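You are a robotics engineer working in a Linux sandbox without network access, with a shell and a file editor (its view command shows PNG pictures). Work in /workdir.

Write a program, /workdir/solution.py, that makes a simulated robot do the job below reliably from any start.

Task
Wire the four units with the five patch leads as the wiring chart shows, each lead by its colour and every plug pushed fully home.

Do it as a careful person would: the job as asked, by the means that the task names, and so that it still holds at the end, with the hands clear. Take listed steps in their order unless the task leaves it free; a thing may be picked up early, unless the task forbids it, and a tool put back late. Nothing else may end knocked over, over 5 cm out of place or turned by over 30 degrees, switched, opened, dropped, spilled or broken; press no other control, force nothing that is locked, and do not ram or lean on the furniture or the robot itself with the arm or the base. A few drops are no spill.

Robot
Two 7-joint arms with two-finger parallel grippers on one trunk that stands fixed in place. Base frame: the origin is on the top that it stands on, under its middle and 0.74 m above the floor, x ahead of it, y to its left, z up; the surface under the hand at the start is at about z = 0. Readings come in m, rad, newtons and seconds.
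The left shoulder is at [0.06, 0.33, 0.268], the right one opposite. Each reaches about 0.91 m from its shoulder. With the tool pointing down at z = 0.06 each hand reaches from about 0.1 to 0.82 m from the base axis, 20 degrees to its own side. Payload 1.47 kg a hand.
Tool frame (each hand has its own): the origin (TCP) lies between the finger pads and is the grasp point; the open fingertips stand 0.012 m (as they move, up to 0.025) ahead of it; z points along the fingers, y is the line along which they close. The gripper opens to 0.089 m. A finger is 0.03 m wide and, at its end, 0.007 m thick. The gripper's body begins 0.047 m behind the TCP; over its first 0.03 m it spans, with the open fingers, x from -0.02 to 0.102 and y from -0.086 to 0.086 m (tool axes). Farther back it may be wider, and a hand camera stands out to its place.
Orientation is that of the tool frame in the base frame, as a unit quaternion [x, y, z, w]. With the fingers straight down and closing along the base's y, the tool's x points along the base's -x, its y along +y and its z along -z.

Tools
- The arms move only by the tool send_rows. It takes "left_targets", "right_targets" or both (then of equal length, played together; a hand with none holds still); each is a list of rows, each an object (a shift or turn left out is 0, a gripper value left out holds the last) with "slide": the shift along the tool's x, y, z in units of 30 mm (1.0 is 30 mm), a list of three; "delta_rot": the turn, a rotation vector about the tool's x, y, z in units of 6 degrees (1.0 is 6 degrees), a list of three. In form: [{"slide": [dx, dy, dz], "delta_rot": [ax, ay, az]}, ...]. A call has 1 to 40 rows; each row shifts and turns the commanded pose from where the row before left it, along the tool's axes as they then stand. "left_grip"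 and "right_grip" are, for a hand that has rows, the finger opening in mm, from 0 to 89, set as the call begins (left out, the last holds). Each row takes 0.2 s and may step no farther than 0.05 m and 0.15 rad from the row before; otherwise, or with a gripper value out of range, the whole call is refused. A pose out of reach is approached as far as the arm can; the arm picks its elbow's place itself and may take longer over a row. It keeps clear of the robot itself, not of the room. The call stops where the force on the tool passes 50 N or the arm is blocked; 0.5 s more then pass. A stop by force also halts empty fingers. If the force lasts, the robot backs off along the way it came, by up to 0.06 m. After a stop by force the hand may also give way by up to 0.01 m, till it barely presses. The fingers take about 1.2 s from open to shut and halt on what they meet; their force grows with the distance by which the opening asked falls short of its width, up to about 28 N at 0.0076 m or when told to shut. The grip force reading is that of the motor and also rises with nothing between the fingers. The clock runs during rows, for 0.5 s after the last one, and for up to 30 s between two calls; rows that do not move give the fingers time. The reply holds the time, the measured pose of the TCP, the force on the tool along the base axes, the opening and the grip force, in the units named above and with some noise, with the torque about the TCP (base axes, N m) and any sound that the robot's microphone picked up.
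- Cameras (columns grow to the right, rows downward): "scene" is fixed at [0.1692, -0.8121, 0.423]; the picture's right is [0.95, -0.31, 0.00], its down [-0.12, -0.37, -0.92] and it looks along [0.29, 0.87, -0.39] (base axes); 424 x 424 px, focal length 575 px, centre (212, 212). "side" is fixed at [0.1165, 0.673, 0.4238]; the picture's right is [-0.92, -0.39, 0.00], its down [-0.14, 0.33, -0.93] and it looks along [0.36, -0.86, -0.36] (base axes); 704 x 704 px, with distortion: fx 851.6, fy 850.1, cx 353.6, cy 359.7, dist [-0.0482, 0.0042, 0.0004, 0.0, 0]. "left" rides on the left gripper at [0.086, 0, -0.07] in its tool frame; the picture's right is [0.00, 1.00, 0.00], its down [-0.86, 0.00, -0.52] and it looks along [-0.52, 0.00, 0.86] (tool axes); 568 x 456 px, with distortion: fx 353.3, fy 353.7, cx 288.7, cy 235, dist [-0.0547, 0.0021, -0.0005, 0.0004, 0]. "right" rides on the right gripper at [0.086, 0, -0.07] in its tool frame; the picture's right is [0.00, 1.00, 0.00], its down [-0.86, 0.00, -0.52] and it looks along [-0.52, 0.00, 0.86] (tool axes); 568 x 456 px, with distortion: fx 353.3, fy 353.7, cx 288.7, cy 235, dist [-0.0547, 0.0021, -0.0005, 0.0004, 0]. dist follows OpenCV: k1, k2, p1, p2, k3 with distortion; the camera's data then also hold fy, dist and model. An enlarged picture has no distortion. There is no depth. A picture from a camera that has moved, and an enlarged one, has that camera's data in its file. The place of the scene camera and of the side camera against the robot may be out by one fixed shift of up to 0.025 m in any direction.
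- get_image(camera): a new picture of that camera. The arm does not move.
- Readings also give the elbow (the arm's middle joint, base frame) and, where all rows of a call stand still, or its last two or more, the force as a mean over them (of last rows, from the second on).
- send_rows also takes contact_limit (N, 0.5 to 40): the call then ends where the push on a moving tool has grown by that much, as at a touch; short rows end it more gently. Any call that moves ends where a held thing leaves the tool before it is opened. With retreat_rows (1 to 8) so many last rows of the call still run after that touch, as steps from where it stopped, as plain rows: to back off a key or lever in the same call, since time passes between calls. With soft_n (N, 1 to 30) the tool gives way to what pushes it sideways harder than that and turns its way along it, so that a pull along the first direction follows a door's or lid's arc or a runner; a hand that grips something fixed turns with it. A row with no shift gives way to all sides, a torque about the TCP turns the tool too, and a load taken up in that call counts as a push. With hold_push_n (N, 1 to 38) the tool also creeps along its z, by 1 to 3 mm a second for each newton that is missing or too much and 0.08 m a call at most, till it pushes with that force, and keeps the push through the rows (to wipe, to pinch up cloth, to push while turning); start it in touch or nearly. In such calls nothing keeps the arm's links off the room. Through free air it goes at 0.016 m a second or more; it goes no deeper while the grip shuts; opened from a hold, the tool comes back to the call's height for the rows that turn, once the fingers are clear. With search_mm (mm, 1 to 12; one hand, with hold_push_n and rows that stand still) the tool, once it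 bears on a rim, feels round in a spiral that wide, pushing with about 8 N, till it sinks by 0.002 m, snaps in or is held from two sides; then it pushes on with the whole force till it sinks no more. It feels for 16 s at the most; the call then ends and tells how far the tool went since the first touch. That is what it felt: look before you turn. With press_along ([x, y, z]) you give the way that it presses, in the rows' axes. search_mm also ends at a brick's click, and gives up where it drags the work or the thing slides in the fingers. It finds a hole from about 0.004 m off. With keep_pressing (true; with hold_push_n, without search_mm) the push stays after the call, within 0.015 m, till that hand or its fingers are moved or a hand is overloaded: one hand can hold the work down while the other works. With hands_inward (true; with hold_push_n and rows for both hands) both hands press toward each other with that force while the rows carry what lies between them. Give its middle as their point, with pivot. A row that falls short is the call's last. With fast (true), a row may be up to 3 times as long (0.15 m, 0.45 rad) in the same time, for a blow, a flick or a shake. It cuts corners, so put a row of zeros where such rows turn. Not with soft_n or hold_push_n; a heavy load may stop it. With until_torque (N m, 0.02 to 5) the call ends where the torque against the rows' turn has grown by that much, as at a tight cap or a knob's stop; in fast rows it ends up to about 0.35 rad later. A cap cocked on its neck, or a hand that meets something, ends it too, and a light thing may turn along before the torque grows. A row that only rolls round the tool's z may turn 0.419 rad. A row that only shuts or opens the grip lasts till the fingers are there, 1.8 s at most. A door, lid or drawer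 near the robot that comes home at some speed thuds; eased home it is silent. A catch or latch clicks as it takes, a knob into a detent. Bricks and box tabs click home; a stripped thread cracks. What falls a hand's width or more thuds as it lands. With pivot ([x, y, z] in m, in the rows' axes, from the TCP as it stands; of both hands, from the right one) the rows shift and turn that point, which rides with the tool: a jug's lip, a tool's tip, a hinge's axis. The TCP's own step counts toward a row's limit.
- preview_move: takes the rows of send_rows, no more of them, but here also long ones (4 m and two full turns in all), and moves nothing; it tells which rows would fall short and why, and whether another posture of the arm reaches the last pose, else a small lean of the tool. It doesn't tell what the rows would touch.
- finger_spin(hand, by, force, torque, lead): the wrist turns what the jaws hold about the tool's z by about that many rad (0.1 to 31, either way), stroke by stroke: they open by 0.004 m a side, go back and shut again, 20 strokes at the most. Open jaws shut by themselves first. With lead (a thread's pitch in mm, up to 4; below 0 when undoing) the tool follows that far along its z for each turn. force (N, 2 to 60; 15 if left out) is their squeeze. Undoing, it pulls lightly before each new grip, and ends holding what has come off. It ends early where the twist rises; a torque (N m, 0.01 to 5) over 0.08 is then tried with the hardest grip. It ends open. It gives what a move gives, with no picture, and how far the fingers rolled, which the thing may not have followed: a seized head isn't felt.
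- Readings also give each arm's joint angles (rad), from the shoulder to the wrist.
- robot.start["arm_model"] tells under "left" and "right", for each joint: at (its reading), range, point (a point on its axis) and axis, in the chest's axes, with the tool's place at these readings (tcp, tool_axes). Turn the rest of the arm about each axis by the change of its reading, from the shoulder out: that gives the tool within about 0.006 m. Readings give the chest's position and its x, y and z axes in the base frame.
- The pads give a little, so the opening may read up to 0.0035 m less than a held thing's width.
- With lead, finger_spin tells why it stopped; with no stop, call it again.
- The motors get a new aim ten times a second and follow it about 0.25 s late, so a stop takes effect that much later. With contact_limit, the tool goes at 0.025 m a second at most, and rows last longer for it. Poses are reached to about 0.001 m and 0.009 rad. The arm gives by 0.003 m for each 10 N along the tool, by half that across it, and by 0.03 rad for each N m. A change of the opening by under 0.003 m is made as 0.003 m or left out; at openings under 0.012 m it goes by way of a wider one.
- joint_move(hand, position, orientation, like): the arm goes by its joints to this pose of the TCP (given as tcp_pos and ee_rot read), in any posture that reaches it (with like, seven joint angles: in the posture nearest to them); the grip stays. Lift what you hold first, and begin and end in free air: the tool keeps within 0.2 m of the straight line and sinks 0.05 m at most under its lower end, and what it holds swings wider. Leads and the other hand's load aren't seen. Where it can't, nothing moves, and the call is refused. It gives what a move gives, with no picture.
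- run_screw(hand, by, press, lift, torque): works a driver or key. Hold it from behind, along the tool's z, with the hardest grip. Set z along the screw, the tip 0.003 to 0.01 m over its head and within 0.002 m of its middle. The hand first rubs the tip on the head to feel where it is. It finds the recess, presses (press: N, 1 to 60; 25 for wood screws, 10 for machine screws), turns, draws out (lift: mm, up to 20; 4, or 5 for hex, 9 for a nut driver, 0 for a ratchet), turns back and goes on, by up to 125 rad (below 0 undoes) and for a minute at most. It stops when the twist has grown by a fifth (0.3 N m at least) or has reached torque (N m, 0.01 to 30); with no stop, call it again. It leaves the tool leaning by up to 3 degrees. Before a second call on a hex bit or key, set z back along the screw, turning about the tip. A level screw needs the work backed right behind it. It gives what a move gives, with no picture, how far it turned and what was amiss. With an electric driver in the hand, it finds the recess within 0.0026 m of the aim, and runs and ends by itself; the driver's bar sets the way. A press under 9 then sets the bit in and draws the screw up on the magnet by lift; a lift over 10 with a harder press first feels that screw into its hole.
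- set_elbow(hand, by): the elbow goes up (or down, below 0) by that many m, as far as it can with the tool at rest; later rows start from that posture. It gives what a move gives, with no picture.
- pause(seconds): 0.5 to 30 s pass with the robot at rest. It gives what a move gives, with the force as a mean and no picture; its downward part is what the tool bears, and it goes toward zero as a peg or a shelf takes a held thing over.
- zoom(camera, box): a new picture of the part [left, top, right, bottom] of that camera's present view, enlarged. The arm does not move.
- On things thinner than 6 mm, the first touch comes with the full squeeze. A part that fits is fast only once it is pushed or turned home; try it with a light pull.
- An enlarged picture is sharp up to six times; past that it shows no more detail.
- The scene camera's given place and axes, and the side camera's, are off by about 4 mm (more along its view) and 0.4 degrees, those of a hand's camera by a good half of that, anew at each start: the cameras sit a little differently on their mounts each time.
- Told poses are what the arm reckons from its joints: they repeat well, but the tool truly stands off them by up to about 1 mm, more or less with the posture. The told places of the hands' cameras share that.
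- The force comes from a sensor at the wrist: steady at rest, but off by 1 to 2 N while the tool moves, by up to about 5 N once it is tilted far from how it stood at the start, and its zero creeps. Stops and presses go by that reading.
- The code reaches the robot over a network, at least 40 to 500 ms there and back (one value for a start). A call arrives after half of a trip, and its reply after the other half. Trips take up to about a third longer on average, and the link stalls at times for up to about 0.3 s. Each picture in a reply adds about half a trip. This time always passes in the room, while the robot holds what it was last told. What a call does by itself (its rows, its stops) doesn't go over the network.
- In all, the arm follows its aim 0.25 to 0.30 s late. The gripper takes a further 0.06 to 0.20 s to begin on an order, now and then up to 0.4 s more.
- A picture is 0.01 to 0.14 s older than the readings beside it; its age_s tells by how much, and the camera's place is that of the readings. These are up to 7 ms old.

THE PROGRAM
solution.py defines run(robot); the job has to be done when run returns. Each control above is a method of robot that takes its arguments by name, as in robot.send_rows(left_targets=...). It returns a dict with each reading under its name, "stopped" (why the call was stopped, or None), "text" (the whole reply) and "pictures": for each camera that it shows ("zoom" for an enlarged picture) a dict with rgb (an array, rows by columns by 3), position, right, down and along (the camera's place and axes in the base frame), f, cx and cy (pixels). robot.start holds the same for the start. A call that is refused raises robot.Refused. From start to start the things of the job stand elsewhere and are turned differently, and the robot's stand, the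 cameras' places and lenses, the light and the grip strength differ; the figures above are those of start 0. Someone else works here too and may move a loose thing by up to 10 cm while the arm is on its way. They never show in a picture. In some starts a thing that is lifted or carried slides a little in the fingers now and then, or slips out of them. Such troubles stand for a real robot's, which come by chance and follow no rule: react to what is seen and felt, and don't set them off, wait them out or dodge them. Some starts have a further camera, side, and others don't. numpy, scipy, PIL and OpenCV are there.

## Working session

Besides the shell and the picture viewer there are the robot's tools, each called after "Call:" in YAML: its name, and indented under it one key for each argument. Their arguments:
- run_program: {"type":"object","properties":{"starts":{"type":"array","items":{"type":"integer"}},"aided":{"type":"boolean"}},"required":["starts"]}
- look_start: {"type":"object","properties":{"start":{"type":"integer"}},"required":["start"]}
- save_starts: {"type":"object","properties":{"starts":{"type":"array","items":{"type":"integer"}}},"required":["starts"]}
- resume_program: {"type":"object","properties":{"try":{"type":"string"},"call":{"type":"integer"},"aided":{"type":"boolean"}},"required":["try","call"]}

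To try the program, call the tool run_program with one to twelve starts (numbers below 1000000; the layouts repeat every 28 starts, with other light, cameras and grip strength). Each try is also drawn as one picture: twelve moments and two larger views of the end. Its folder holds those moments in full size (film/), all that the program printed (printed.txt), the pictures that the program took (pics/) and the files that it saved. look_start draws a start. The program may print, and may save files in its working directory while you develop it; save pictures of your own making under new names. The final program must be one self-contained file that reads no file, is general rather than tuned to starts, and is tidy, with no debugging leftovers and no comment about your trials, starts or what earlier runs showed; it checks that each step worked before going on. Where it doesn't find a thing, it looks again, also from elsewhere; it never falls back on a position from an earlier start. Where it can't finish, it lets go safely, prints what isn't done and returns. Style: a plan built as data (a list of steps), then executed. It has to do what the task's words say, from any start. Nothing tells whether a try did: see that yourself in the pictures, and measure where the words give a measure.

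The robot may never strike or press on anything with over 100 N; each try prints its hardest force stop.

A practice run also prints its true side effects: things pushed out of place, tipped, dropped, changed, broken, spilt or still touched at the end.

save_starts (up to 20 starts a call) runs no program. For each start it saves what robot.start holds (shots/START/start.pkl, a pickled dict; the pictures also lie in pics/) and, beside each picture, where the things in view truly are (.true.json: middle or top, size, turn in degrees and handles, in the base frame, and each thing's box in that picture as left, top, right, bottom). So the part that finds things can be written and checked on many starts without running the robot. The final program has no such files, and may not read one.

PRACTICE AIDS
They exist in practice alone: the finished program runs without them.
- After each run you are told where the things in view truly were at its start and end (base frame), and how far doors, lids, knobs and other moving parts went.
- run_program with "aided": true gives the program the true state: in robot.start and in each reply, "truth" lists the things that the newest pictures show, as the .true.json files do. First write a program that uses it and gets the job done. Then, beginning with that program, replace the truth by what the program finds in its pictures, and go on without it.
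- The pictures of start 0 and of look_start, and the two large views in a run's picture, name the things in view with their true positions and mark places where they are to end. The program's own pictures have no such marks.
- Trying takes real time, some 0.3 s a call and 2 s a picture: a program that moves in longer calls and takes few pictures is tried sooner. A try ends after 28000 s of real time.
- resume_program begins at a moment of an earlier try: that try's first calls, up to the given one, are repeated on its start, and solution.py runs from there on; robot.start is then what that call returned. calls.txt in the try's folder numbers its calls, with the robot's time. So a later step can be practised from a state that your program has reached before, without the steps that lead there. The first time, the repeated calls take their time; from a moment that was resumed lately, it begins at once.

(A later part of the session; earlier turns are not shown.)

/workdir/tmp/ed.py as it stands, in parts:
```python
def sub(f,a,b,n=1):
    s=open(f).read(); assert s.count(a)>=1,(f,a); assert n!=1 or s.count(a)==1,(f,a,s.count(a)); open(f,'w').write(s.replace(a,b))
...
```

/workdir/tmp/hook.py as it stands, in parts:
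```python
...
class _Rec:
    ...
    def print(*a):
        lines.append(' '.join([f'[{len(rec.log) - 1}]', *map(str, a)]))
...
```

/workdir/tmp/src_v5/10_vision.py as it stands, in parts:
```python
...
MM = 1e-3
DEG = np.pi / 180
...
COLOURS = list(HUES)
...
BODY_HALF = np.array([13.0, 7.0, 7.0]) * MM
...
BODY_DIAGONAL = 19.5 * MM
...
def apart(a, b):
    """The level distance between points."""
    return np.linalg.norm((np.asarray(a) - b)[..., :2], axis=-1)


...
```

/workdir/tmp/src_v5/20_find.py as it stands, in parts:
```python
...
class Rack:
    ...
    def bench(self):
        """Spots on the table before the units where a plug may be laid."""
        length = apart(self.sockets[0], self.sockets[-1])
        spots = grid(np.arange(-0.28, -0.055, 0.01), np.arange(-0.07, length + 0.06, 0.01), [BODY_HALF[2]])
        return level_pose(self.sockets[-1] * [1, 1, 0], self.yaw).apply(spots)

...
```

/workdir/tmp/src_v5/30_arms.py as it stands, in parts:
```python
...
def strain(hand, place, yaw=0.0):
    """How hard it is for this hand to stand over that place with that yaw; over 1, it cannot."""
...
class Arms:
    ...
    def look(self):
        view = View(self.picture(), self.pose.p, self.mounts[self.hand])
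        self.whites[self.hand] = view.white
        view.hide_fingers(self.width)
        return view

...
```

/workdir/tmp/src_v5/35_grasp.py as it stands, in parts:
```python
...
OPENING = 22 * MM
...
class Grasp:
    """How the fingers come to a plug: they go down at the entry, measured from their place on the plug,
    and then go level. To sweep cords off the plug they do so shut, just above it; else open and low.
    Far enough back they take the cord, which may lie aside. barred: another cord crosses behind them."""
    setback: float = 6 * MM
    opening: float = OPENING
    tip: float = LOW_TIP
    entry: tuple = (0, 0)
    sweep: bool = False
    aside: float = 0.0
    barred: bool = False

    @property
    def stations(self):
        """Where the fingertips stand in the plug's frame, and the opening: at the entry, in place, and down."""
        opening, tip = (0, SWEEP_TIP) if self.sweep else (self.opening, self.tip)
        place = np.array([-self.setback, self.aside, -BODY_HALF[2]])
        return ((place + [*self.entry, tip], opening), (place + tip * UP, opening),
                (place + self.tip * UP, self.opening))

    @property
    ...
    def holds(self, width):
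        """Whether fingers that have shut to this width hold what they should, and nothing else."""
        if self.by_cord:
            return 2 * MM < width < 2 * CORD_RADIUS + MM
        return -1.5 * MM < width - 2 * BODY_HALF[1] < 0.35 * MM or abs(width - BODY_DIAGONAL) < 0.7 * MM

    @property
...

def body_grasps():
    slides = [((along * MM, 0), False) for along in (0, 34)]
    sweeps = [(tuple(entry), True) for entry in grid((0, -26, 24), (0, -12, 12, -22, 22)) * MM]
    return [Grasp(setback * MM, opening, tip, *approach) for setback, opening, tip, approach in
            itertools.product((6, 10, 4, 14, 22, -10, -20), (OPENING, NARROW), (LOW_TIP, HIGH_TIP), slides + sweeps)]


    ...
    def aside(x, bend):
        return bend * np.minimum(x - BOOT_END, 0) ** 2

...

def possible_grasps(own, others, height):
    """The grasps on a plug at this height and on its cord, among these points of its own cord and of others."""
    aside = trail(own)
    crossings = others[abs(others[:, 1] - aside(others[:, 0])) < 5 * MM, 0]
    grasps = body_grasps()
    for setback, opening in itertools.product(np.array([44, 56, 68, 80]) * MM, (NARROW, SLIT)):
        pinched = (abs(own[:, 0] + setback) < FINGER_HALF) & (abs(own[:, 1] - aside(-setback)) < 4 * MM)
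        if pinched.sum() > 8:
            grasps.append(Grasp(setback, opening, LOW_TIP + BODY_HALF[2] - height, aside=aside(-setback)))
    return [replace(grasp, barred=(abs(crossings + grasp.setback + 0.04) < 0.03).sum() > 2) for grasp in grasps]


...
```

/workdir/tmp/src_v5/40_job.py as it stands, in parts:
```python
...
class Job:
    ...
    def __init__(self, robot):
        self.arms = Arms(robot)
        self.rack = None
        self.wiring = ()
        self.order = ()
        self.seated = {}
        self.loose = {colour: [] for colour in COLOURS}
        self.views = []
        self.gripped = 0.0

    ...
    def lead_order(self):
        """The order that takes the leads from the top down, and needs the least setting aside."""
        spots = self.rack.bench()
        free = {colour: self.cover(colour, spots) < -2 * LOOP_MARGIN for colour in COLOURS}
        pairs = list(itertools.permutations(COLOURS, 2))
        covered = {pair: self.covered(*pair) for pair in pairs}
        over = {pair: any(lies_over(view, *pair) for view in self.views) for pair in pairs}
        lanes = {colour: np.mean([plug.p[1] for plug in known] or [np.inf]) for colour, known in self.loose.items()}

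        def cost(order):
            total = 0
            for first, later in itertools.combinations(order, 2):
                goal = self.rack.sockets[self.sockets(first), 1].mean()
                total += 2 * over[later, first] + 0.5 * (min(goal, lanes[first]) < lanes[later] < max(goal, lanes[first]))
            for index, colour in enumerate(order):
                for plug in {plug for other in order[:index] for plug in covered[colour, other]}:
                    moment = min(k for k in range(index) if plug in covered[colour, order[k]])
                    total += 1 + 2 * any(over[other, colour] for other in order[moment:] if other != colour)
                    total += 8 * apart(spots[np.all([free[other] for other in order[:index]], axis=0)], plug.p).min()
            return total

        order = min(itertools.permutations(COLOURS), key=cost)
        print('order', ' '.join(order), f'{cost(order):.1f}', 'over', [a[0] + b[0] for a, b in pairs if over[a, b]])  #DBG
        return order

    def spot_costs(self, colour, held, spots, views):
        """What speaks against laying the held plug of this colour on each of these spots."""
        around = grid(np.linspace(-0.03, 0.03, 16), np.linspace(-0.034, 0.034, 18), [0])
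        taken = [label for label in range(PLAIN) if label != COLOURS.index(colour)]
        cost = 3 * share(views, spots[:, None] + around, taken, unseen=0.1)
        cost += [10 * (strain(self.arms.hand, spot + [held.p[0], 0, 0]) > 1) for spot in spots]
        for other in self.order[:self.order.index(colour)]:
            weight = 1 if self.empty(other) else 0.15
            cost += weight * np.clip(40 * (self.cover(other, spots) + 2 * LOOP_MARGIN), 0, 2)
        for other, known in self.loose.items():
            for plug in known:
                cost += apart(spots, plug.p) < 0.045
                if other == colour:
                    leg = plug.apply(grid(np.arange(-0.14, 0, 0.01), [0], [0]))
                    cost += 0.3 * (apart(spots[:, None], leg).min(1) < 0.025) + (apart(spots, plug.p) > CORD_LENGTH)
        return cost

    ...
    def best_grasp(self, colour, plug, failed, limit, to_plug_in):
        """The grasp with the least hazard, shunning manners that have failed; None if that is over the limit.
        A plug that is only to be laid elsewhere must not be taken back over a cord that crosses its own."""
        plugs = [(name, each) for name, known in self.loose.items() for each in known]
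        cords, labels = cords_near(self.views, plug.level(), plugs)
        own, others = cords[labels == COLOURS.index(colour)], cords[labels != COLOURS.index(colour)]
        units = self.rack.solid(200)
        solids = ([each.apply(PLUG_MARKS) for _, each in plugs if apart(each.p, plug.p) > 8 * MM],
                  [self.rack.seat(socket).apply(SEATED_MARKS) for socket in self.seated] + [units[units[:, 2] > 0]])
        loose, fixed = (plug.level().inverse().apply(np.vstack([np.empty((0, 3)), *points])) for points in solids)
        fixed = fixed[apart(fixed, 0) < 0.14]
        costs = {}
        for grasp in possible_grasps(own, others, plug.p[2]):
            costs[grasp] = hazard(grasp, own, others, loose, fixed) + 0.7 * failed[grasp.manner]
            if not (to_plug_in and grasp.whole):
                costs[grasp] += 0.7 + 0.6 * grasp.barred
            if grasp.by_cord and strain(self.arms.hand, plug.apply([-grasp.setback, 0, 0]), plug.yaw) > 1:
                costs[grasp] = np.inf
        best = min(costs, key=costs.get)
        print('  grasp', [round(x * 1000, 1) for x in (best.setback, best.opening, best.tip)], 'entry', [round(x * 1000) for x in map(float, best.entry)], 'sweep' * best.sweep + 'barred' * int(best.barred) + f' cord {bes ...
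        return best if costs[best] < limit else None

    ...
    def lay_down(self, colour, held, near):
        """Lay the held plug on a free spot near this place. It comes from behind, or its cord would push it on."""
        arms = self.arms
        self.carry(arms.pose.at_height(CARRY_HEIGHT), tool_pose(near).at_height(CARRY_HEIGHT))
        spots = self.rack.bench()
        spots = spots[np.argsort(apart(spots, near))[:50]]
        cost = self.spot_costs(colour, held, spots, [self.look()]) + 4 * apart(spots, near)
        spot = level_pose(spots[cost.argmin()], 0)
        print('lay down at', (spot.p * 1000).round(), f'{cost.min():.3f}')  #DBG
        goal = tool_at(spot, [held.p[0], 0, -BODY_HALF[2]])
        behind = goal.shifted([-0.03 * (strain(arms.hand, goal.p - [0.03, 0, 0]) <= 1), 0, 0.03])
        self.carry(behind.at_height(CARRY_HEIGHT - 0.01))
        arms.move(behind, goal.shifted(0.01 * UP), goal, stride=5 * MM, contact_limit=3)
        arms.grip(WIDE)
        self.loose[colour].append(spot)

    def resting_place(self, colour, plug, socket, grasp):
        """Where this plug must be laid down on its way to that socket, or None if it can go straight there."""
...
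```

```bash
cd /workdir && ls runs | tail -15 && grep -n "" runs/021_start20/log.txt | cut -c1-170 | sed -n 1,220p
```

```text
019_start7
019_start9
020_start13
021_start11
021_start18
021_start20
021_start32
021_start33
021_start37
021_start38
021_start43
021_start44
021_start49
021_start54
021_start8
1:[0] == calibrate right 1 0.0
2:[6] == calibrate left 1 10.7
3:[13] == find_units  1 23.0
4:[24] mounts {'right': array([-2.4, -1.9,  3.5]), 'left': array([-1.9, -0.2,  1.9])}
5:[24] rack [458.7 459.8] [ 177.8  107.9   64.2   20.5  -43.4  -87.2 -131.2 -195.1 -239.  -283. ]
6:[24] == read_chart  1 36.7
7:[26] == find_leads  1 39.2
8:[39] loose r(395 -114 7 -37)(434 -61 8 -37) o(380 24 7 -13)(395 88 8 -13) y(354 212 8 -1)(352 147 8 -2) g(313 -133 7 -4)(301 -191 7 5) b(385 -269 6 -29)(357 -328 7 -29)
9:[39] order orange green red yellow blue 6.6 over ['gb', 'bg']
10:[39] == clear_place orange 1 56.3
11:[43] loose r(395 -115 7 -38)(434 -62 7 -38) o(381 23 6 -13)(395 87 7 -13) y(352 146 7 -2)(354 212 6 -2) g(313 -133 7 -4)(301 -191 7 5) b(385 -269 6 -29)(357 -328 7 -29
12:[43] == set_aside ('yellow', 'orange') 1 64.1
13:[49] loose r(395 -114 7 -38)(435 -62 7 -38) o(396 87 6 -13)(381 23 6 -13) y(352 147 6 -2)(354 213 6 -2) g(313 -133 7 -4)(301 -191 7 5) b(385 -269 6 -29)(357 -328 7 -29
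14:[51] take yellow [352.4 146.7   6.1] -2 pitch 1 again [ 0.5 -0.   0. ] 1.00
15:[51]   grasp [6.0, 22.0, 1.5] entry [0, 0]  0.70 plain 0.70
16:[53]   shut 14.0 [0. 0. 0.]
17:[54]   aside [249. 187.   7.] 0.22
18:[56] lay down at [249. 187.   7.] 0.000
19:[59] == clear_place orange 2 99.2
20:[63] loose r(395 -115 7 -38)(434 -62 7 -39) o(381 23 6 -14)(395 87 6 -13) y(255 181 7 -10)(302 215 6 -21) g(313 -133 7 -4)(301 -191 7 5) b(385 -269 6 -29)(357 -328 7 -
21:[63] == plug_in orange 1 103.4
22:[67] loose r(395 -115 7 -38)(435 -62 7 -37) o(381 22 6 -12)(396 87 6 -13) y(255 181 7 -10)(302 215 6 -21) g(313 -133 7 -4)(301 -191 7 5) b(385 -269 6 -29)(357 -328 7 -
23:[69] take orange [395.6  86.8   5.8] -13 pitch 1 again [0.3 0.4 0. ] 1.00
24:[69]   grasp [6.0, 22.0, 1.5] entry [0, 0]  0.00 plain 0.00
25:[71]   shut 14.0 [-0.1  0.   0. ]
26:[73] aim [-6.4  0.  20.2] pitch -0.2 ring [-0.1 -0.1  0. ] 0.25
27:[75]   entered 4.6 [-9.4  0.1 -0. ] [-4.1 -0.7  2.6] 
28:[76]   pushed 21 left -1.4 [-0.2 -0.5 -0.5] snap stopped in row 13 
29:[79]   leant 11 left -1.5 [-8.9 -0.1  1.2] None
30:[83]   leant 1 left -1.3 [-5.3  2.2  1.4] None
31:[88]   socket 0 [ 1.4 -0.5 -0. ] [0.93, 0.93, 0.55]
32:[88] == clear_place orange 1 151.5
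33:[93] loose r(395 -115 7 -38)(435 -62 7 -37) o(384 23 6 -35) y(302 215 6 -21)(255 181 7 -10) g(313 -133 7 -4)(301 -191 7 5) b(385 -269 6 -29)(357 -328 7 -29)
34:[93] == plug_in orange 1 158.3
35:[97] loose r(395 -115 6 -38)(435 -63 7 -38) o(384 23 6 -34) y(302 215 7 -22)(255 181 7 -10) g(313 -134 7 -3)(301 -191 7 5) b(385 -269 6 -29)(357 -328 7 -29)
36:[99] take orange [384.3  23.2   6.4] -34 pitch 1 again [-0.1 -0.1  0. ] 1.00
37:[99]   grasp [6.0, 22.0, 1.5] entry [0, 0]  0.00 plain 0.00
38:[101]   shut 14.0 [0.1 0.  0. ]
39:[103] aim [-5.9  0.  20.3] pitch -0.0 ring [-0.3 -0.1  0. ] 0.31
40:[105]   entered 4.0 [-10.    0.    0.1] [-2.6 -1.  -1.1] 
41:[106]   pushed 21 left -1.2 [-1.2 -0.6 -0.5] snap stopped in row 14 
42:[108]   leant 11 left -1.3 [-8.5  0.1  1.6] None
43:[110]   leant 1 left -1.2 [-1.9 -1.7 -2.1] None
44:[113]   socket 1 [ 1.2 -0.4  0. ] [0.93, 1.0, 0.55]
45:[113] == clear_place green 1 196.1
46:[117] loose r(395 -115 7 -38)(434 -62 7 -36) y(302 215 7 -23)(255 181 7 -11) g(300 -193 7 6)(312 -135 7 -4) b(384 -270 7 -32)(357 -328 7 -29)
47:[117] == set_aside ('red', 'green') 1 200.0
48:[124] loose r(396 -114 5 -37)(436 -61 6 -37) y(302 215 7 -23)(255 181 7 -11) g(313 -133 7 -4)(300 -191 7 3) b(385 -269 5 -31)(357 -328 7 -29)
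49:[126] take red [435.5 -60.9   6.1] -37 pitch -0 again [0. 0. 0.] 0.00
50:[126]   grasp [14.0, 22.0, 1.5] entry [0, 0]  0.76 plain inf
51:[128]   shut 14.0 [ 0.1 -0.4 -0.2]
52:[129]   aside [269.  67.   7.] 0.42
53:[131] lay down at [269.  67.   7.] 0.000
54:[134] == clear_place green 2 244.9
55:[138] loose r(273 70 6 21)(333 -66 5 -8) y(302 217 7 -24)(256 183 7 -11) g(313 -134 4 -4)(300 -191 6 3) b(384 -268 7 -32)(357 -328 7 -29)
56:[138] == plug_in green 1 249.1
57:[142] loose r(274 69 6 20)(333 -66 7 -7) y(302 217 7 -24)(256 183 7 -11) g(301 -191 6 4)(314 -133 6 -3) b(385 -269 6 -30)(357 -328 7 -30)
58:[144] take green [ 313.5 -133.2    6.1] -3 pitch 1 again [ 0.2 -0.  -0. ] 1.00
59:[144]   grasp [6.0, 22.0, 1.5] entry [0, 0]  0.00 plain 0.00
60:[146]   shut 14.0 [0.1 0.2 0.2]
61:[148] aim [-6.4  0.  20.4] pitch -1.6 ring [-0.8  0.4  0. ] 0.34
62:[150]   entered 4.8 [-9.2  0.1 -0.4] [-2.5 -0.2  0. ] 
63:[151]   pushed 21 left -1.8 [-2.3  0.3 -0.3] snap stopped in row 15 
64:[154]   leant 11 left -1.9 [-9.2 -1.3  1. ] None
65:[156]   leant 1 left -1.8 [-3.1  1.2 -1.7] None
66:[159]   socket 2 [ 1.3  0.8 -0.1] [0.97, 0.97, 0.46]
67:[159] == clear_place green 1 294.7
68:[163] loose r(274 69 6 22)(333 -66 6 -7) y(302 217 7 -24)(255 183 7 -11) g(330 -189 7 -53) b(384 -270 7 -41)(325 -191 7 -66)
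69:[163] == plug_in green 1 298.7
70:[167] loose r(333 -66 7 -9)(274 69 6 22) y(302 217 7 -24)(255 183 7 -11) g(330 -189 8 -50) b(338 -307 7 -53)(385 -271 6 -40)
71:[169] take green [ 330.  -189.1    7.7] -50 pitch -1 again [ 0.2 -0.4 -0. ] 0.96
72:[169]   grasp [6.0, 22.0, 5.0] entry [34, 0] barred 0.57 plain 1.90
73:[171]   shut 14.0 [0.2 0.1 0.1]
74:[176] lay down at [339. -13.   7.] 0.310
75:[179] plug_in: the green plug is not seen in the fingers
76:[180] == plug_in green 2 353.7
77:[184] loose r(274 99 7 26)(333 -65 6 -8) y(256 183 7 -10)(302 217 7 -24) g(312 -16 8 0) b(282 -175 6 -52)(320 -155 6 -59)
78:[186] take green [312.4 -15.6   7.5] 0 pitch -5 again [ 0.  0. -0.] 1.00
79:[186]   grasp [6.0, 22.0, 1.5] entry [0, 0] barred 0.00 plain 0.00
80:[188]   shut 14.0 [-0.2 -0.2  0.1]
81:[190] aim [-7.1 -0.  19.7] pitch 4.8 ring [-0.2  0.1  0. ] 0.36
82:[192]   entered 4.5 [-9.5  0.1 -0.3] [-1.3 -1.6 -1.1] 
83:[193]   pushed 21 left -2.7 [-1.  -0.5 -3. ] snap stopped in row 15 
84:[196]   leant 11 left -2.8 [-10.8  -1.8   1.5] None
85:[198]   leant 1 left -2.7 [-2.7  1.1 -0.8] None
86:[201]   socket 4 [ 1.2  0.1 -0.1] [1.0, 0.71, 0.46]
87:[201] == clear_place red 1 393.3
88:[207] loose r(333 -65 8 -7)(274 99 7 26) y(256 183 7 -10)(302 217 7 -24) b(283 -173 6 -62)(324 -157 7 -71)
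89:[207] == set_aside ('blue', 'red') 1 404.4
90:[213] loose r(332 -66 7 -7)(274 99 7 26) y(256 183 7 -10)(302 217 7 -24) b(282 -173 6 -61)(323 -158 7 -71)
91:[215] take blue [ 282.3 -173.4    6.4] -61 pitch -2 again [ 1.   0.2 -0. ] 1.00
92:[215]   grasp [6.0, 22.0, 1.5] entry [0, 0]  0.70 plain 0.70
93:[217]   shut 14.0 [ 0.2  0.  -0.1]
94:[218]   aside [ 290. -283.    7.] 0.22
95:[220] lay down at [ 290. -283.    7.] 0.000
96:[223] == clear_place red 2 441.3
97:[227] loose r(332 -55 7 -7)(274 99 7 26) y(256 183 7 -10)(302 217 7 -24) b(286 -283 6 -49)(409 -61 9 4)
98:[227] == plug_in red 1 445.8
99:[231] loose r(332 -55 7 -6)(275 97 7 30) y(256 183 7 -10)(302 217 7 -24) b(409 -62 7 4)(286 -282 7 -49)
100:[233] take red [331.7 -55.1   7. ] -6 pitch 2 again [ 0.  -0.2 -0. ] 1.00
101:[233]   grasp [80.0, 17.5, 1.5] entry [0, 0]  cord -4 1.06 plain 1.90
102:[235]   shut 3.6 [ 0.   0.2 -0.1]
103:[238] lay down at [ 210. -214.    7.] 10.135
104:[241] == plug_in red 2 481.7
105:[245] loose r(220 -26 6 56)(210 -214 7 -0) y(302 216 7 -22)(256 183 7 -9) b(403 -51 7 0)(286 -282 7 -49)
106:[249] loose r(269 -202 7 -38)(220 -26 6 57) y(302 216 7 -22)(256 183 7 -9) b(287 -282 7 -51)(403 -51 7 0)
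107:[253] loose r(268 -202 10 -35)(220 -26 6 57) y(302 216 7 -22)(256 183 7 -9) b(403 -51 7 0)(287 -282 7 -51)
108:[255] take red [ 268.4 -202.2    9.7] -35 pitch -19 again [ 0.8 -0.4 -0. ] 1.00
109:[255]   grasp [6.0, 22.0, 5.0] entry [0, 0] barred 0.03 plain 0.03
110:[257]   shut 14.0 [-0.1  0.1  0.1]
111:[259] aim [-5.4  0.  23.8] pitch 2.3 ring [-0.5 -0.4  0. ] 0.4
112:[261]   entered 4.3 [-9.7 -0.1 -0.6] [-1.1  1.1 -2.4] 
113:[262]   pushed 21 left 1.7 [-1.4  0.6  0.4] None stopped in row 10 
114:[263]   pushed 26 left -2.6 [ 1.4  0.7 -4.8] snap stopped in row 11 
115:[267]   leant 11 left -2.6 [-15.5  -1.1   6.9] None
116:[271]   leant 1 left -2.3 [-6.  -2.1  5.5] None
117:[274]   socket 9 [ 1.1  0.1 -0.1] [0.97, 0.71, 0.42]
118:[274] == clear_place red 1 539.7
119:[278] loose r(240 -48 7 95) y(302 216 7 -22)(256 183 7 -9) b(404 -50 8 3)(287 -281 6 -53)
120:[278] == plug_in red 1 543.8
121:[283] loose r(240 -50 6 94) y(302 216 7 -22)(256 183 7 -9) b(285 -283 7 -53)(404 -50 8 3)
122:[285] take red [239.7 -50.    6.3] 94 pitch 2 again [ 0.8  0.2 -0. ] 1.00
123:[285]   grasp [6.0, 22.0, 5.0] entry [0, 0] barred 0.03 plain 0.78
124:[287]   shut 14.0 [ 0.  -0.1 -0.1]
125:[289] aim [-6.4 -0.  23.9] pitch -0.5 ring [-1.3 -1.2  0. ] 0.33
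126:[291]   entered 4.6 [-9.4 -0.2 -0.3] [-2.2  0.2  0.8] 
127:[292]   pushed 21 left -1.2 [-1.5  0.3 -0.3] snap stopped in row 14 
128:[296]   leant 11 left -1.4 [-8.3  0.   0.2] None
129:[300]   leant 1 left -1.2 [-2.3 -1.5 -1.5] None
130:[303]   socket 6 [ 0.4 -1.4 -0.1] [1.0, 1.0, 0.6]
131:[303] == clear_place yellow 1 595.9
132:[308] loose y(302 216 7 -22)(256 183 7 -9) b(287 -281 6 -53)(403 -50 8 3)
133:[308] == set_aside ('blue', 'yellow') 1 604.8
134:[314] loose y(256 179 10 174)(302 216 7 -22) b(287 -281 7 -54)(403 -50 8 2)
135:[316] take blue [403.5 -50.5   7.8] 2 pitch -7 again [ 0.1 -0.1 -0. ] 0.95
136:[316]   grasp [14.0, 22.0, 1.5] entry [0, -12] sweepbarred 2.41 plain inf
137:[316] == draw_back blue 1 613.5
138:[318] draw blue [ 206. -118.    2.] [ 228. -118.    2.] [-106.  -28.    0.] left
139:[322]   touch [ 228.1 -117.6   24.3] [1.3 0.8 0.2]
140:[324]   drawn [-107.1  -28.3    0. ] [1.9 0.7 0.4]
141:[325] == clear_place yellow 2 634.7
142:[331] loose y(256 179 10 174)(302 216 7 -22) b(252 -245 6 -11)(298 -31 7 34)
143:[331] == plug_in yellow 1 650.2
144:[336] loose y(255 181 7 -10)(302 215 7 -22) b(297 -32 7 33)(252 -245 6 -11)
145:[340] take yellow [255.4 181.5   6.7] -10 pitch 1 again [0.3 0.9 0. ] 0.96
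146:[340]   grasp [6.0, 22.0, 1.5] entry [0, 0]  0.00 plain 0.00
147:[342]   shut 14.0 [-0.1  0.   0.2]
148:[345] lay down at [219. -24.   7.] 0.122
149:[348] == plug_in yellow 2 697.8
150:[352] loose y(261 171 6 42)(219 -24 7 -0) b(297 -32 7 33)(252 -245 6 -11)
151:[356] loose y(223 -25 6 -25)(261 171 6 42) b(298 -31 7 33)(252 -245 6 -11)
152:[358] take yellow [261.  170.6   6.1] 42 pitch 0 again [0.6 0.  0. ] 0.84
153:[358]   grasp [14.0, 17.5, 5.0] entry [0, 12] sweep 0.73 plain 1.90
154:[362]   shut 14.0 [ 0.1 -0.4  0.2]
155:[364] aim [-13.8   0.   24.2] pitch -0.6 ring [0.8 0.2 0. ] 0.29
156:[366]   entered 2.1 [-11.9  -0.1  -0.3] [-5.8 -1.   2.9] 
157:[367]   searched 10.3 [-3.7 -0.6  1. ] [-1.5  0.   0.4] stopped in row 3 (right hand): it sank and bears again, or is held from two sides; the commanded pose is now t
158:[368]   pushed 21 left -1.8 [ 0.4  0.7 -2.8] snap stopped in row 11 
159:[371]   leant 11 left -1.8 [-10.7  -1.6   1.6] None
160:[375]   leant 1 left -1.5 [-2.1  0.7 -0.4] None
161:[378]   socket 3 [ 1.5  0.4 -0.1] [0.97, 1.0, 0.57]
162:[378] == clear_place yellow 1 754.2
163:[382] loose y(239 -49 7 -60) b(253 -245 6 -11)(298 -31 7 34)
164:[382] == plug_in yellow 1 758.2
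165:[386] loose y(239 -49 8 -60) b(253 -245 6 -12)(298 -31 7 34)
166:[388] take yellow [238.8 -49.2   8.3] -60 pitch -2 again [ 0.2 -0.4 -0. ] 1.00
167:[388]   grasp [6.0, 22.0, 1.5] entry [0, 0]  0.00 plain 0.00
168:[390]   shut 14.0 [0.  0.3 0.5]
169:[392] aim [-8.3  0.  19.3] pitch -0.7 ring [-0.5 -0.1  0. ] 0.32
170:[394]   entered 4.5 [-9.5 -0.2 -0.6] [-1.   0.3  0.7] stopped in row 7 (
171:[395]   pushed 21 left -1.9 [-0.9  0.6  0. ] snap stopped in row 15 
172:[398]   leant 11 left -2.0 [-8.8  0.5  0.4] None
173:[401]   leant 1 left -1.8 [-2.1 -1.  -2.2] None
174:[404]   socket 7 [ 1.1  0.2 -0.1] [0.93, 0.97, 0.62]
175:[404] == clear_place blue 1 807.3
176:[404] == plug_in blue 1 807.3
177:[408] loose b(253 -245 7 -12)(301 -32 7 31)
178:[408] == draw_back blue 1 811.4
179:[410] draw blue [ 113. -133.    2.] [ 135. -133.    2.] [  -0. -110.    0.] left
180:[414]   touch [ 135.5 -133.5   24.1] [1.6 0.3 0.7]
181:[416]   drawn [ -0.3 -89.8   0.1] [2.1 1.3 0.1]
182:[417] == plug_in blue 2 833.5
183:[422] loose b(247 -256 7 -28)(299 -37 7 21)
184:[426] loose b(247 -257 6 -28)(299 -37 7 21)
185:[428] take blue [299.3 -36.9   6.9] 21 pitch 1 again [ 0.1  0.1 -0. ] 1.00
186:[428]   grasp [4.0, 17.5, 5.0] entry [0, 12] sweep 0.69 plain 1.90
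187:[432]   shut 14.0 [-0.1 -0.1 -0.8]
188:[434] aim [-4.   0.  23.9] pitch 0.4 ring [-0.6 -0.3  0. ] 0.39
189:[436]   entered 5.1 [-8.9  0.2 -0.3] [-2.7  0.2  0.1] 
190:[437]   pushed 21 left -1.5 [-1.4  0.  -0.6] snap stopped in row 15 
191:[440]   leant 11 left -1.7 [-9.8 -1.2  2.1] None
192:[442]   leant 1 left -1.6 [-2.5  0.9 -2. ] None
193:[445]   socket 5 [ 1.2 -0.  -0.1] [1.0, 0.72, 0.46]
194:[445] == clear_place blue 1 885.3
195:[445] == plug_in blue 1 885.3
196:[449] loose b(256 -256 7 -62)
197:[449] == draw_back blue 1 889.9
198:[451] draw blue [ 226. -108.    2.] [ 248. -108.    2.] [-106.  -28.    0.] left
199:[455]   touch [ 248.4 -107.5   24.5] [1.1 0.4 1. ]
200:[457]   drawn [-73.9 -19.6   1.4] [1.8 0.2 0.4]
201:[458] == plug_in blue 2 909.9
202:[464] loose b(150 -228 7 -101)
203:[468] loose b(150 -228 6 -100)
204:[471] take blue [ 150.3 -227.9    5.9] -100 pitch 2 again [ 2.  -0.1 -0. ] 1.00
205:[471]   grasp [6.0, 22.0, 1.5] entry [0, 0]  0.00 plain 0.00
206:[473]   shut 14.0 [0.  0.1 0.1]
207:[476] lay down at [229. -83.   7.] 0.014
208:[479] == plug_in blue 3 960.8
209:[485] loose b(233 -91 8 -39)
210:[487] take blue [232.6 -90.8   7.9] -39 pitch -2 again [ 1.3 -0.   0. ] 0.98
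211:[487]   grasp [6.0, 22.0, 1.5] entry [0, 0]  0.00 plain 0.00
212:[489]   shut 17.9 [0.1 0.  0.2]
213:[490] plug_in: the fingers shut to 17.9 mm at the blue plug
214:[491] == plug_in blue 4 991.1
215:[495] loose b(233 -91 8 -40)
216:[497] take blue [232.6 -91.1   7.8] -40 pitch -3 again [ 1.1 -0.   0. ] 0.98
217:[497]   grasp [6.0, 22.0, 1.5] entry [0, 0] sweep 0.30 plain 0.70
218:[501]   shut 18.5 [-0.2 -0.2 -0.1]
219:[502] plug_in: the fingers shut to 18.5 mm at the blue plug
220:[503] == plug_in blue 5 1015.4
```

```bash
cd /workdir && grep -n "" runs/021_start20/log.txt | cut -c1-170 | sed -n 221,320p; ls runs/021_start20 runs/021_start20/film
```

```text
221:[507] loose b(233 -91 8 -41)
222:[509] take blue [233.1 -91.1   8.2] -41 pitch -2 again [ 0.9 -0.3  0. ] 1.00
223:[509]   grasp [6.0, 22.0, 1.5] entry [0, -12] sweep 0.34 plain 0.70
224:[513]   shut 18.5 [-0.3 -0.1  0.1]
225:[514] plug_in: the fingers shut to 18.5 mm at the blue plug
226:[515] == plug_in blue 6 1040.4
227:[519] loose b(233 -92 8 -42)
228:[519] == draw_back blue 1 1044.8
229:[521] draw blue [203. -52.   2.] [225. -52.   2.] [-106.  -28.    0.] right
230:[524]   touch [225.2 -51.9  24.6] [0.1 0.3 0. ]
231:[526]   drawn [-106.4  -28.5   -0.2] [ 0.7  0.1 -0.1]
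232:[527] == plug_in blue 7 1061.5
233:[531] loose b(88 -112 8 -116)
234:[536] loose b(87 -112 7 -115)
235:[539] take blue [  87.3 -112.3    6.9] -115 pitch 0 again [ 2.  -0.1 -0. ] 0.98
236:[539]   grasp [6.0, 22.0, 1.5] entry [0, 0]  0.00 plain 0.00
237:[541]   shut 14.4 [ 0.   0.1 -0.2]
238:[542] plug_in: the fingers shut to 14.4 mm at the blue plug
239:[543] == plug_in blue 8 1098.7
240:[548] loose b(86 -112 9 -117)
241:[551] take blue [  85.6 -111.8    8.7] -117 pitch 0 again [ 0.5 -0.2 -0. ] 0.98
242:[551]   grasp [6.0, 22.0, 1.5] entry [0, 0] sweep 0.30 plain 0.70
243:[554] plug_in: the fingers meet something at the blue plug
244:[555] == plug_in blue 9 1133.8
245:[560] loose b(90 -114 8 -118)
246:[560] == draw_back blue 1 1145.2
247:[562] draw blue [106. -91.   2.] [128. -99.   2.] [  -0. -110.    0.] left
248:[565]   touch [127.  -99.4  25.1] [1.4 0.4 1. ]
249:[567]   drawn [  -0.2 -110.    -0.5] [1.4 0.2 0.5]
250:[568] == plug_in blue 10 1162.1
251:[574] loose b(91 -112 5 -119)
252:[579] loose b(91 -113 7 -118)
253:[582] take blue [  90.7 -112.7    7.4] -118 pitch -0 again [ 1.9  0.1 -0. ] 0.98
254:[582]   grasp [6.0, 22.0, 1.5] entry [0, 0]  0.00 plain 0.00
255:[584]   shut 14.0 [0.5 0.2 0.1]
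256:[588] lay down at [229. -83.   7.] 0.014
257:[591] == check  1 1224.0
258:[593]   socket 0 [ 1.3 -0.5 -0. ] [0.93, 1.0, 0.55]
259:[593]   check 0 left -0.12
260:[597]   socket 1 [ 0.7 -0.6 -0.1] [0.97, 1.0, 0.62]
261:[597]   check 1 left -0.56
262:[601]   socket 6 [ 0.1 -1.4 -0.1] [1.0, 1.0, 0.66]
263:[601]   check 6 left -0.25
264:[604]   socket 2 [ 1.5  0.5 -0. ] [0.97, 0.69, 0.44]
265:[604]   check 2 right 0.21
266:[606]   socket 3 [1.7 0.3 0.1] [0.93, 0.93, 0.61]
267:[606]   check 3 right 0.21
268:[608]   socket 4 [ 1.5 -0.  -0.2] [0.97, 1.0, 0.44]
269:[608]   check 4 right 0.32
270:[611]   socket 5 [ 1.2  0.1 -0.1] [0.97, 1.0, 0.6]
271:[611]   check 5 right -0.02
272:[613]   socket 7 [0.8 0.  0. ] [1.0, 1.0, 0.6]
273:[613]   check 7 right -0.3
274:[615]   socket 8 [0. 0. 0.] [0.0, 0.0, 0.0]
275:[617]   socket 8 [0. 0. 0.] [0.0, 0.0, 0.0]
276:[619]   socket 8 [0. 0. 0.] [0.0, 0.0, 0.0]
277:[619]   check 8 right None
278:[621]   socket 9 [ 1.3 -0.1 -0.1] [0.93, 0.69, 0.53]
279:[621]   check 9 right 0.17
280:[621] == clear_place blue 1 1270.7
281:[621] == plug_in blue 1 1270.7
282:[625] loose b(182 -85 6 64)
283:[629] loose b(182 -85 6 64)
284:[631] take blue [182.1 -85.    6.2] 64 pitch 1 again [ 0.1  0.7 -0. ] 1.00
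285:[631]   grasp [6.0, 22.0, 1.5] entry [0, 0]  0.00 plain 0.00
286:[633]   shut 14.0 [0.1 0.  0. ]
287:[635] aim [-5.4  0.  19. ] pitch 0.0 ring [ 0.  -0.2  0. ] 0.3
288:[637]   entered 4.7 [-9.3  0.2 -0.2] [-3.2 -0.5 -1. ] 
289:[638]   pushed 21 left 0.9 [-3.2  0.   1.6] snap stopped in row 12 
290:[641]   leant 11 left 1.2 [-10.1   0.1   1.3] None
291:[645]   leant 1 left 1.8 [-5.4 -0.1  2. ] None
292:[648]   socket 8 [-1.7 -0.2  0.1] [1.0, 1.0, 0.69]
293:[648] == check  2 1325.2
294:[650]   socket 2 [ 1.1  0.5 -0.2] [0.97, 1.0, 0.44]
295:[650]   check 2 right -0.13
296:[652]   socket 3 [1.2 0.2 0. ] [0.97, 1.0, 0.59]
297:[652]   check 3 right -0.32
298:[654]   socket 4 [ 1.2 -0.  -0.2] [1.0, 0.65, 0.6]
299:[654]   check 4 right -0.03
300:[656]   socket 5 [ 1.1 -0.1  0.1] [1.0, 0.69, 0.59]
301:[656]   check 5 right -0.03
302:[658]   socket 7 [ 0.4  0.3 -0.1] [0.6, 0.67, 0.33]
303:[658]   check 7 right -0.66
304:[660]   socket 8 [-1.8 -0.3 -0. ] [0.97, 0.97, 0.69]
305:[660]   check 8 right -0.11
306:[662]   socket 9 [ 1.2  0.1 -0.1] [0.93, 0.69, 0.55]
307:[662]   check 9 right 0.06
308:[665]   socket 0 [ 1.4 -0.1 -0. ] [0.93, 0.97, 0.52]
309:[665]   check 0 left -0.03
310:[667]   socket 1 [ 1.3 -0.4  0.1] [0.93, 0.93, 0.6]
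311:[667]   check 1 left 0.05
312:[669]   socket 6 [ 0.7 -1.1 -0. ] [1.0, 1.0, 0.65]
313:[669]   check 6 left 0.29
314:[669] == retire  1 1349.6
315:[669]   give way [1.7 0.7 0. ]
316:[672] real 1759 cpu 64 pictures 196
runs/021_start20:
calls.txt
film
film.png
log.txt
pics
printed.txt
rec.pkl
solution.py

runs/021_start20/film:
00_0s.png
01_39s.png
02_80s.png
03_145s.png
04_220s.png
05_314s.png
06_444s.png
07_611s.png
08_814s.png
09_1003s.png
10_1179s.png
11_1361s.png
```

```bash
cd /workdir && cat > tmp/t40.py <<'E'
import glob,re,numpy as np
rows=[]
for d in sorted(glob.glob('runs/01[5-9]*')+glob.glob('runs/02*')):
    try: L=open(d+'/log.txt').read().split('\n')
    except: continue
    rr=[];left=None;snap=False
    for l in L:
        if 'entered' in l: snap=False
        if 'snap' in l: snap=True
        m=re.search(r'leant 11 left (\S+)',l)
        if m: left=float(m[1])
        m=re.search(r'socket (\d) \[\s*(\S+)',l)
        if m and left is not None:
            rr.append([d,int(m[1]),left,float(m[2]),snap]); left=None
    if rr:
        med=np.median([r[3] for r in rr]); ml=np.median([r[2] for r in rr])
        rows+=[r+[r[3]-med,r[2]-ml] for r in rr]
a=np.array([[r[2],r[3],r[5],r[6]] for r in rows])
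print(len(a),np.percentile(a,[0,1,5,50,95,99,100],axis=0).round(1))
for r in rows:
    if r[2]>-0.3 or r[5]<-1.2 or not r[4]: print(r[:5],round(r[5],1),round(r[6],1))
E
python3 tmp/t40.py
```

```text
390 [[-5.3 -1.7 -2.9 -3.8]
 [-3.9 -1.1 -1.3 -2.1]
 [-2.7 -0.8 -0.8 -0.9]
 [-1.7  0.5  0.   0. ]
 [-0.8  1.5  0.8  0.8]
 [-0.3  1.7  1.3  1.3]
 [ 1.2  2.2  2.6  3. ]]
['runs/017_start26', 0, -3.8, 0.2, False] 0.3 -1.3
['runs/019_start15', 3, -2.5, -1.2, True] -1.2 -0.0
['runs/019_start19', 0, -2.1, -1.4, True] -1.8 -0.2
['runs/019_start19', 1, -1.9, -1.0, True] -1.4 0.1
['runs/019_start19', 3, -1.9, -0.9, True] -1.3 0.1
['runs/021_start20', 8, 1.2, -1.7, True] -2.9 3.0
['runs/021_start38', 7, -2.2, -0.6, True] -1.5 -0.7
['runs/021_start49', 5, 0.9, -0.5, True] -0.4 2.8
['runs/021_start8', 9, 0.3, 0.4, True] -0.2 2.2
```

```bash
cd /workdir && cat > tmp/t41.py <<'E'
import glob,re,numpy as np
from collections import Counter
C=Counter()
for d in sorted(glob.glob('runs/019*')+glob.glob('runs/02*')):
    try: L=open(d+'/log.txt').read().split('\n')
    except: continue
    g=None
    for l in L:
        if 'take ' in l: take=l
        m=re.search(r'grasp \[(\S+),',l)
        if m: g=float(m[1])
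        m=re.search(r'aim \[\s*(\S+)\s+\S+\s+(\S+?)\s*\] pitch (\S+)',l)
        if m:
            aim=(float(m[1]),float(m[2]),float(m[3])); C[g,'aim']+=1
            if g==4: print(d,re.search(r'pitch (\S+)',take)[1],aim)
        if 'shifted too far' in l: C[g,'far']+=1; print('   FAR',d,g,re.search(r'pitch (\S+)',take)[1],aim)
print(sorted(C.items()))
E
python3 tmp/t41.py; cat tmp/ed.py; cat tmp/sum.sh; cat tmp/hook.py
```

```text
runs/019_start10 2 (-4.4, 20.2, -1.0)
   FAR runs/019_start10 6.0 -5 (1.5, 18.8, 9.5)
runs/019_start10 -3 (-3.4, 23.1, 3.2)
runs/019_start15 -2 (-6.0, 23.3, -7.6)
runs/019_start16 -0 (-3.3, 20.4, -0.1)
   FAR runs/019_start19 6.0 -11 (-5.6, 21.5, -11.6)
runs/019_start19 4 (-4.8, 19.9, -0.3)
runs/019_start21 -2 (-3.7, 20.0, -0.2)
   FAR runs/019_start26 6.0 3 (-5.4, 20.9, -20.0)
runs/019_start5 -8 (-0.9, 21.2, 0.7)
   FAR runs/019_start5 4.0 -8 (-0.9, 21.2, 0.7)
runs/021_start11 -1 (-2.2, 22.9, 1.4)
runs/021_start18 -8 (-3.1, 22.3, -7.9)
   FAR runs/021_start18 4.0 -8 (-3.1, 22.3, -7.9)
runs/021_start20 1 (-4.0, 23.9, 0.4)
runs/021_start33 -5 (1.5, 21.0, -1.5)
   FAR runs/021_start33 4.0 -5 (1.5, 21.0, -1.5)
runs/021_start37 -7 (-4.4, 23.8, -7.6)
   FAR runs/021_start37 4.0 -7 (-4.4, 23.8, -7.6)
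   FAR runs/021_start43 6.0 2 (-4.3, 21.5, -16.3)
runs/021_start44 -9 (-3.6, 21.2, -6.5)
   FAR runs/021_start44 4.0 -9 (-3.6, 21.2, -6.5)
runs/021_start44 0 (-4.2, 19.3, -0.2)
[((4.0, 'aim'), 14), ((4.0, 'far'), 5), ((6.0, 'aim'), 213), ((6.0, 'far'), 4), ((10.0, 'aim'), 6), ((14.0, 'aim'), 14)]
def sub(f,a,b,n=1):
    s=open(f).read(); assert s.count(a)>=1,(f,a); assert n!=1 or s.count(a)==1,(f,a,s.count(a)); open(f,'w').write(s.replace(a,b))
V='src/10_vision.py'; F='src/20_find.py'; A='src/30_arms.py'; G='src/35_grasp.py'; J='src/40_job.py'; M='src/90_main.py'
#!/bin/bash
# sum.sh run-prefix: only the unusual lines, run together
for d in runs/$1*; do echo "## $d"; grep -E '^\[[0-9]+\] (order|[a-z_]+: |draw |== press|== unplug|== check|== set_aside|lay down|Not done|OUT|Traceback|  searched|  give way)|Error' $d/log.txt | sed -E "s/ +/ /g; s/plug_in: //; s/the //g; s/\. /,/g; s/, ?7\.\]/]/; s/(searched [0-9.]+).*/\1/; s/draw ([a-z]+) .*/draw \1/; s/== set_aside \('([a-z])[a-z]*', '([a-z])[a-z]*'\).*/ASIDE \1<\2/; s/lay down at/lay/" | cut -c1-${2:-90} | awk '{k=$0; sub(/^\[[0-9]+\] /,"",k); if(s[k]++<2) printf "%s; ", $0}'; echo; done


# ---- development hook
import pickle as _pickle, traceback as _tb, time as _time
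np.set_printoptions(precision=3, suppress=True, linewidth=200, legacy='1.25')
_LIMIT = globals().get('_LIMIT', 1500)
class _Out(BaseException): pass
class _Rec:
    def __init__(s, robot):
        s._r = robot; s.Refused = robot.Refused; s.start = robot.start; s.log = [('start', {}, s._slim(robot.start))]
        s._t0 = robot.start['time_s']
    def _slim(s, rep):
        rep = dict(rep)
        if rep.get('pictures'): rep['pictures'] = {k: dict(v, rgb=cv2.imencode('.png', v['rgb'])[1]) for k, v in rep['pictures'].items()}
        return rep
    def __getattr__(s, name):
        def f(**a):
            try: rep = getattr(s._r, name)(**a)
            except s.Refused as e:
                s.log.append((name, a, str(e))); raise
            s.log.append((name, a, s._slim(rep)))
            if rep.get('time_s', 0) - s._t0 > _LIMIT or len(s.log) > 900: raise _Out()
            return rep
        return f
_run = run
_print = print
def run(robot):
    global print
    rec = _Rec(robot); t = _time.time(); lines = []
    def print(*a):
        lines.append(' '.join([f'[{len(rec.log) - 1}]', *map(str, a)]))
    try: _run(rec)
    except _Out: print('OUT OF TIME')
    except Exception: print(_tb.format_exc())
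    finally:
        _pickle.dump(rec.log, open('rec.pkl', 'wb')); print('real', round(_time.time() - t), 'cpu', round(_time.process_time()), 'pictures', sum(n in ('get_image', 'zoom') for n, _, _ in rec.log))
        open('log.txt', 'w').write('\n'.join(lines) + '\n'); _print(lines[-2][-300:]); _print(lines[-1])
```

```bash
cd /workdir && cat > tmp/e1.py <<'E'
exec(open('tmp/ed.py').read())
# grasps
sub(G,'''    Far enough back they take the cord, which may lie aside. barred: another cord crosses behind them."""''',
'''    Far enough back they take the cord, which may lie aside. barred: another cord crosses behind them.
    bare: no cord lies where they could pinch it against the plug."""''')
sub(G,'''    barred: bool = False
''','''    barred: bool = False
    bare: bool = False
''')
sub(G,'''        return -1.5 * MM < width - 2 * BODY_HALF[1] < 0.35 * MM or abs(width - BODY_DIAGONAL) < 0.7 * MM
''','''        flat, rolled = 2 * BODY_HALF[1] + 0.35 * MM, BODY_DIAGONAL - 0.7 * MM
        return flat - 1.85 * MM < width < rolled + 1.4 * MM and (self.bare or not flat < width < rolled)
''')
sub(G,'''def body_grasps():
    slides''','''def body_grasps(plug):
    setbacks = (6, 10, 14, 22, -10, -20) + (4,) * (abs(plug.R[2, 0]) < 4 * DEG)
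    slides''')
sub(G,"itertools.product((6, 10, 4, 14, 22, -10, -20), (OPENING","itertools.product(setbacks, (OPENING")
sub(G,'''def possible_grasps(own, others, height):
    """The grasps on a plug at this height and on its cord, among these points of its own cord and of others."""''',
'''def possible_grasps(plug, own, others):
    """The grasps on a plug and on its cord, among these points of its own cord and of others."""''')
sub(G,"grasps = body_grasps()","grasps = body_grasps(plug)")
sub(G,"BODY_HALF[2] - height, aside","BODY_HALF[2] - plug.p[2], aside")
sub(G,'''    return [replace(grasp, barred=(abs(crossings + grasp.setback + 0.04) < 0.03).sum() > 2) for grasp in grasps]
''','''    bare = (abs(np.vstack([own, others]) / (BODY_HALF + [6 * MM, 7 * MM, 1])) < 1).all(1).sum() < 3
    return [replace(grasp, barred=(abs(crossings + grasp.setback + 0.04) < 0.03).sum() > 2, bare=bare)
            for grasp in grasps]
''')
sub(J,"possible_grasps(own, others, plug.p[2])","possible_grasps(plug, own, others)")
sub(J,"'barred' * int(best.barred)","'barred' * int(best.barred) + ' notbare' * int(not best.bare)")
# spots
sub(J,'''        cost += [10 * (strain(self.arms.hand, spot + [held.p[0], 0, 0]) > 1) for spot in spots]
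''','''        for place in self.laid[colour]:
            cost += 0.3 * (apart(spots, place) < 0.025)
''')
sub(J,'''    def spot_costs(self, colour, held, spots, views):
        """What speaks against laying the held plug of this colour on each of these spots."""''',
'''    def spots_near(self, place, held):
        """The spots on the bench where the working hand can lay the plug that it holds, the nearest first."""
        spots = [spot for spot in self.rack.bench() if strain(self.arms.hand, spot + [held.p[0], 0, 0]) <= 1]
        return np.array(sorted(spots, key=partial(apart, place)))

    def spot_costs(self, colour, spots, views):
        """What speaks against laying the held plug of this colour on each of these spots."""''')
sub(J,'''        spots = self.rack.bench()
        spots = spots[apart(spots, plug.p) < 0.25]
        cost = self.spot_costs(colour, held, spots, self.views)''','''        spots = self.spots_near(plug.p, held)[:900]
        cost = self.spot_costs(colour, spots, self.views)''')
sub(J,'''        spots = self.rack.bench()
        spots = spots[np.argsort(apart(spots, near))[:50]]
        cost = self.spot_costs(colour, held, spots, [self.look()])''','''        spots = self.spots_near(near, held)[:50]
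        cost = self.spot_costs(colour, spots, [self.look()])''')
sub(J,'''        self.loose[colour].append(spot)
''','''        self.loose[colour].append(spot)
        self.laid[colour].append(spot.p)
''')
sub(J,'''        self.views = []
        self.gripped''','''        self.laid = {colour: [] for colour in COLOURS}
        self.views = []
        self.gripped''')
E
python3 tmp/e1.py; python3 - <<'E'
import numpy as np
print(len(np.arange(-0.28, -0.055, 0.01))*len(np.arange(-0.07, 0.461+0.06, 0.01)))
E
```

```text
1380
```

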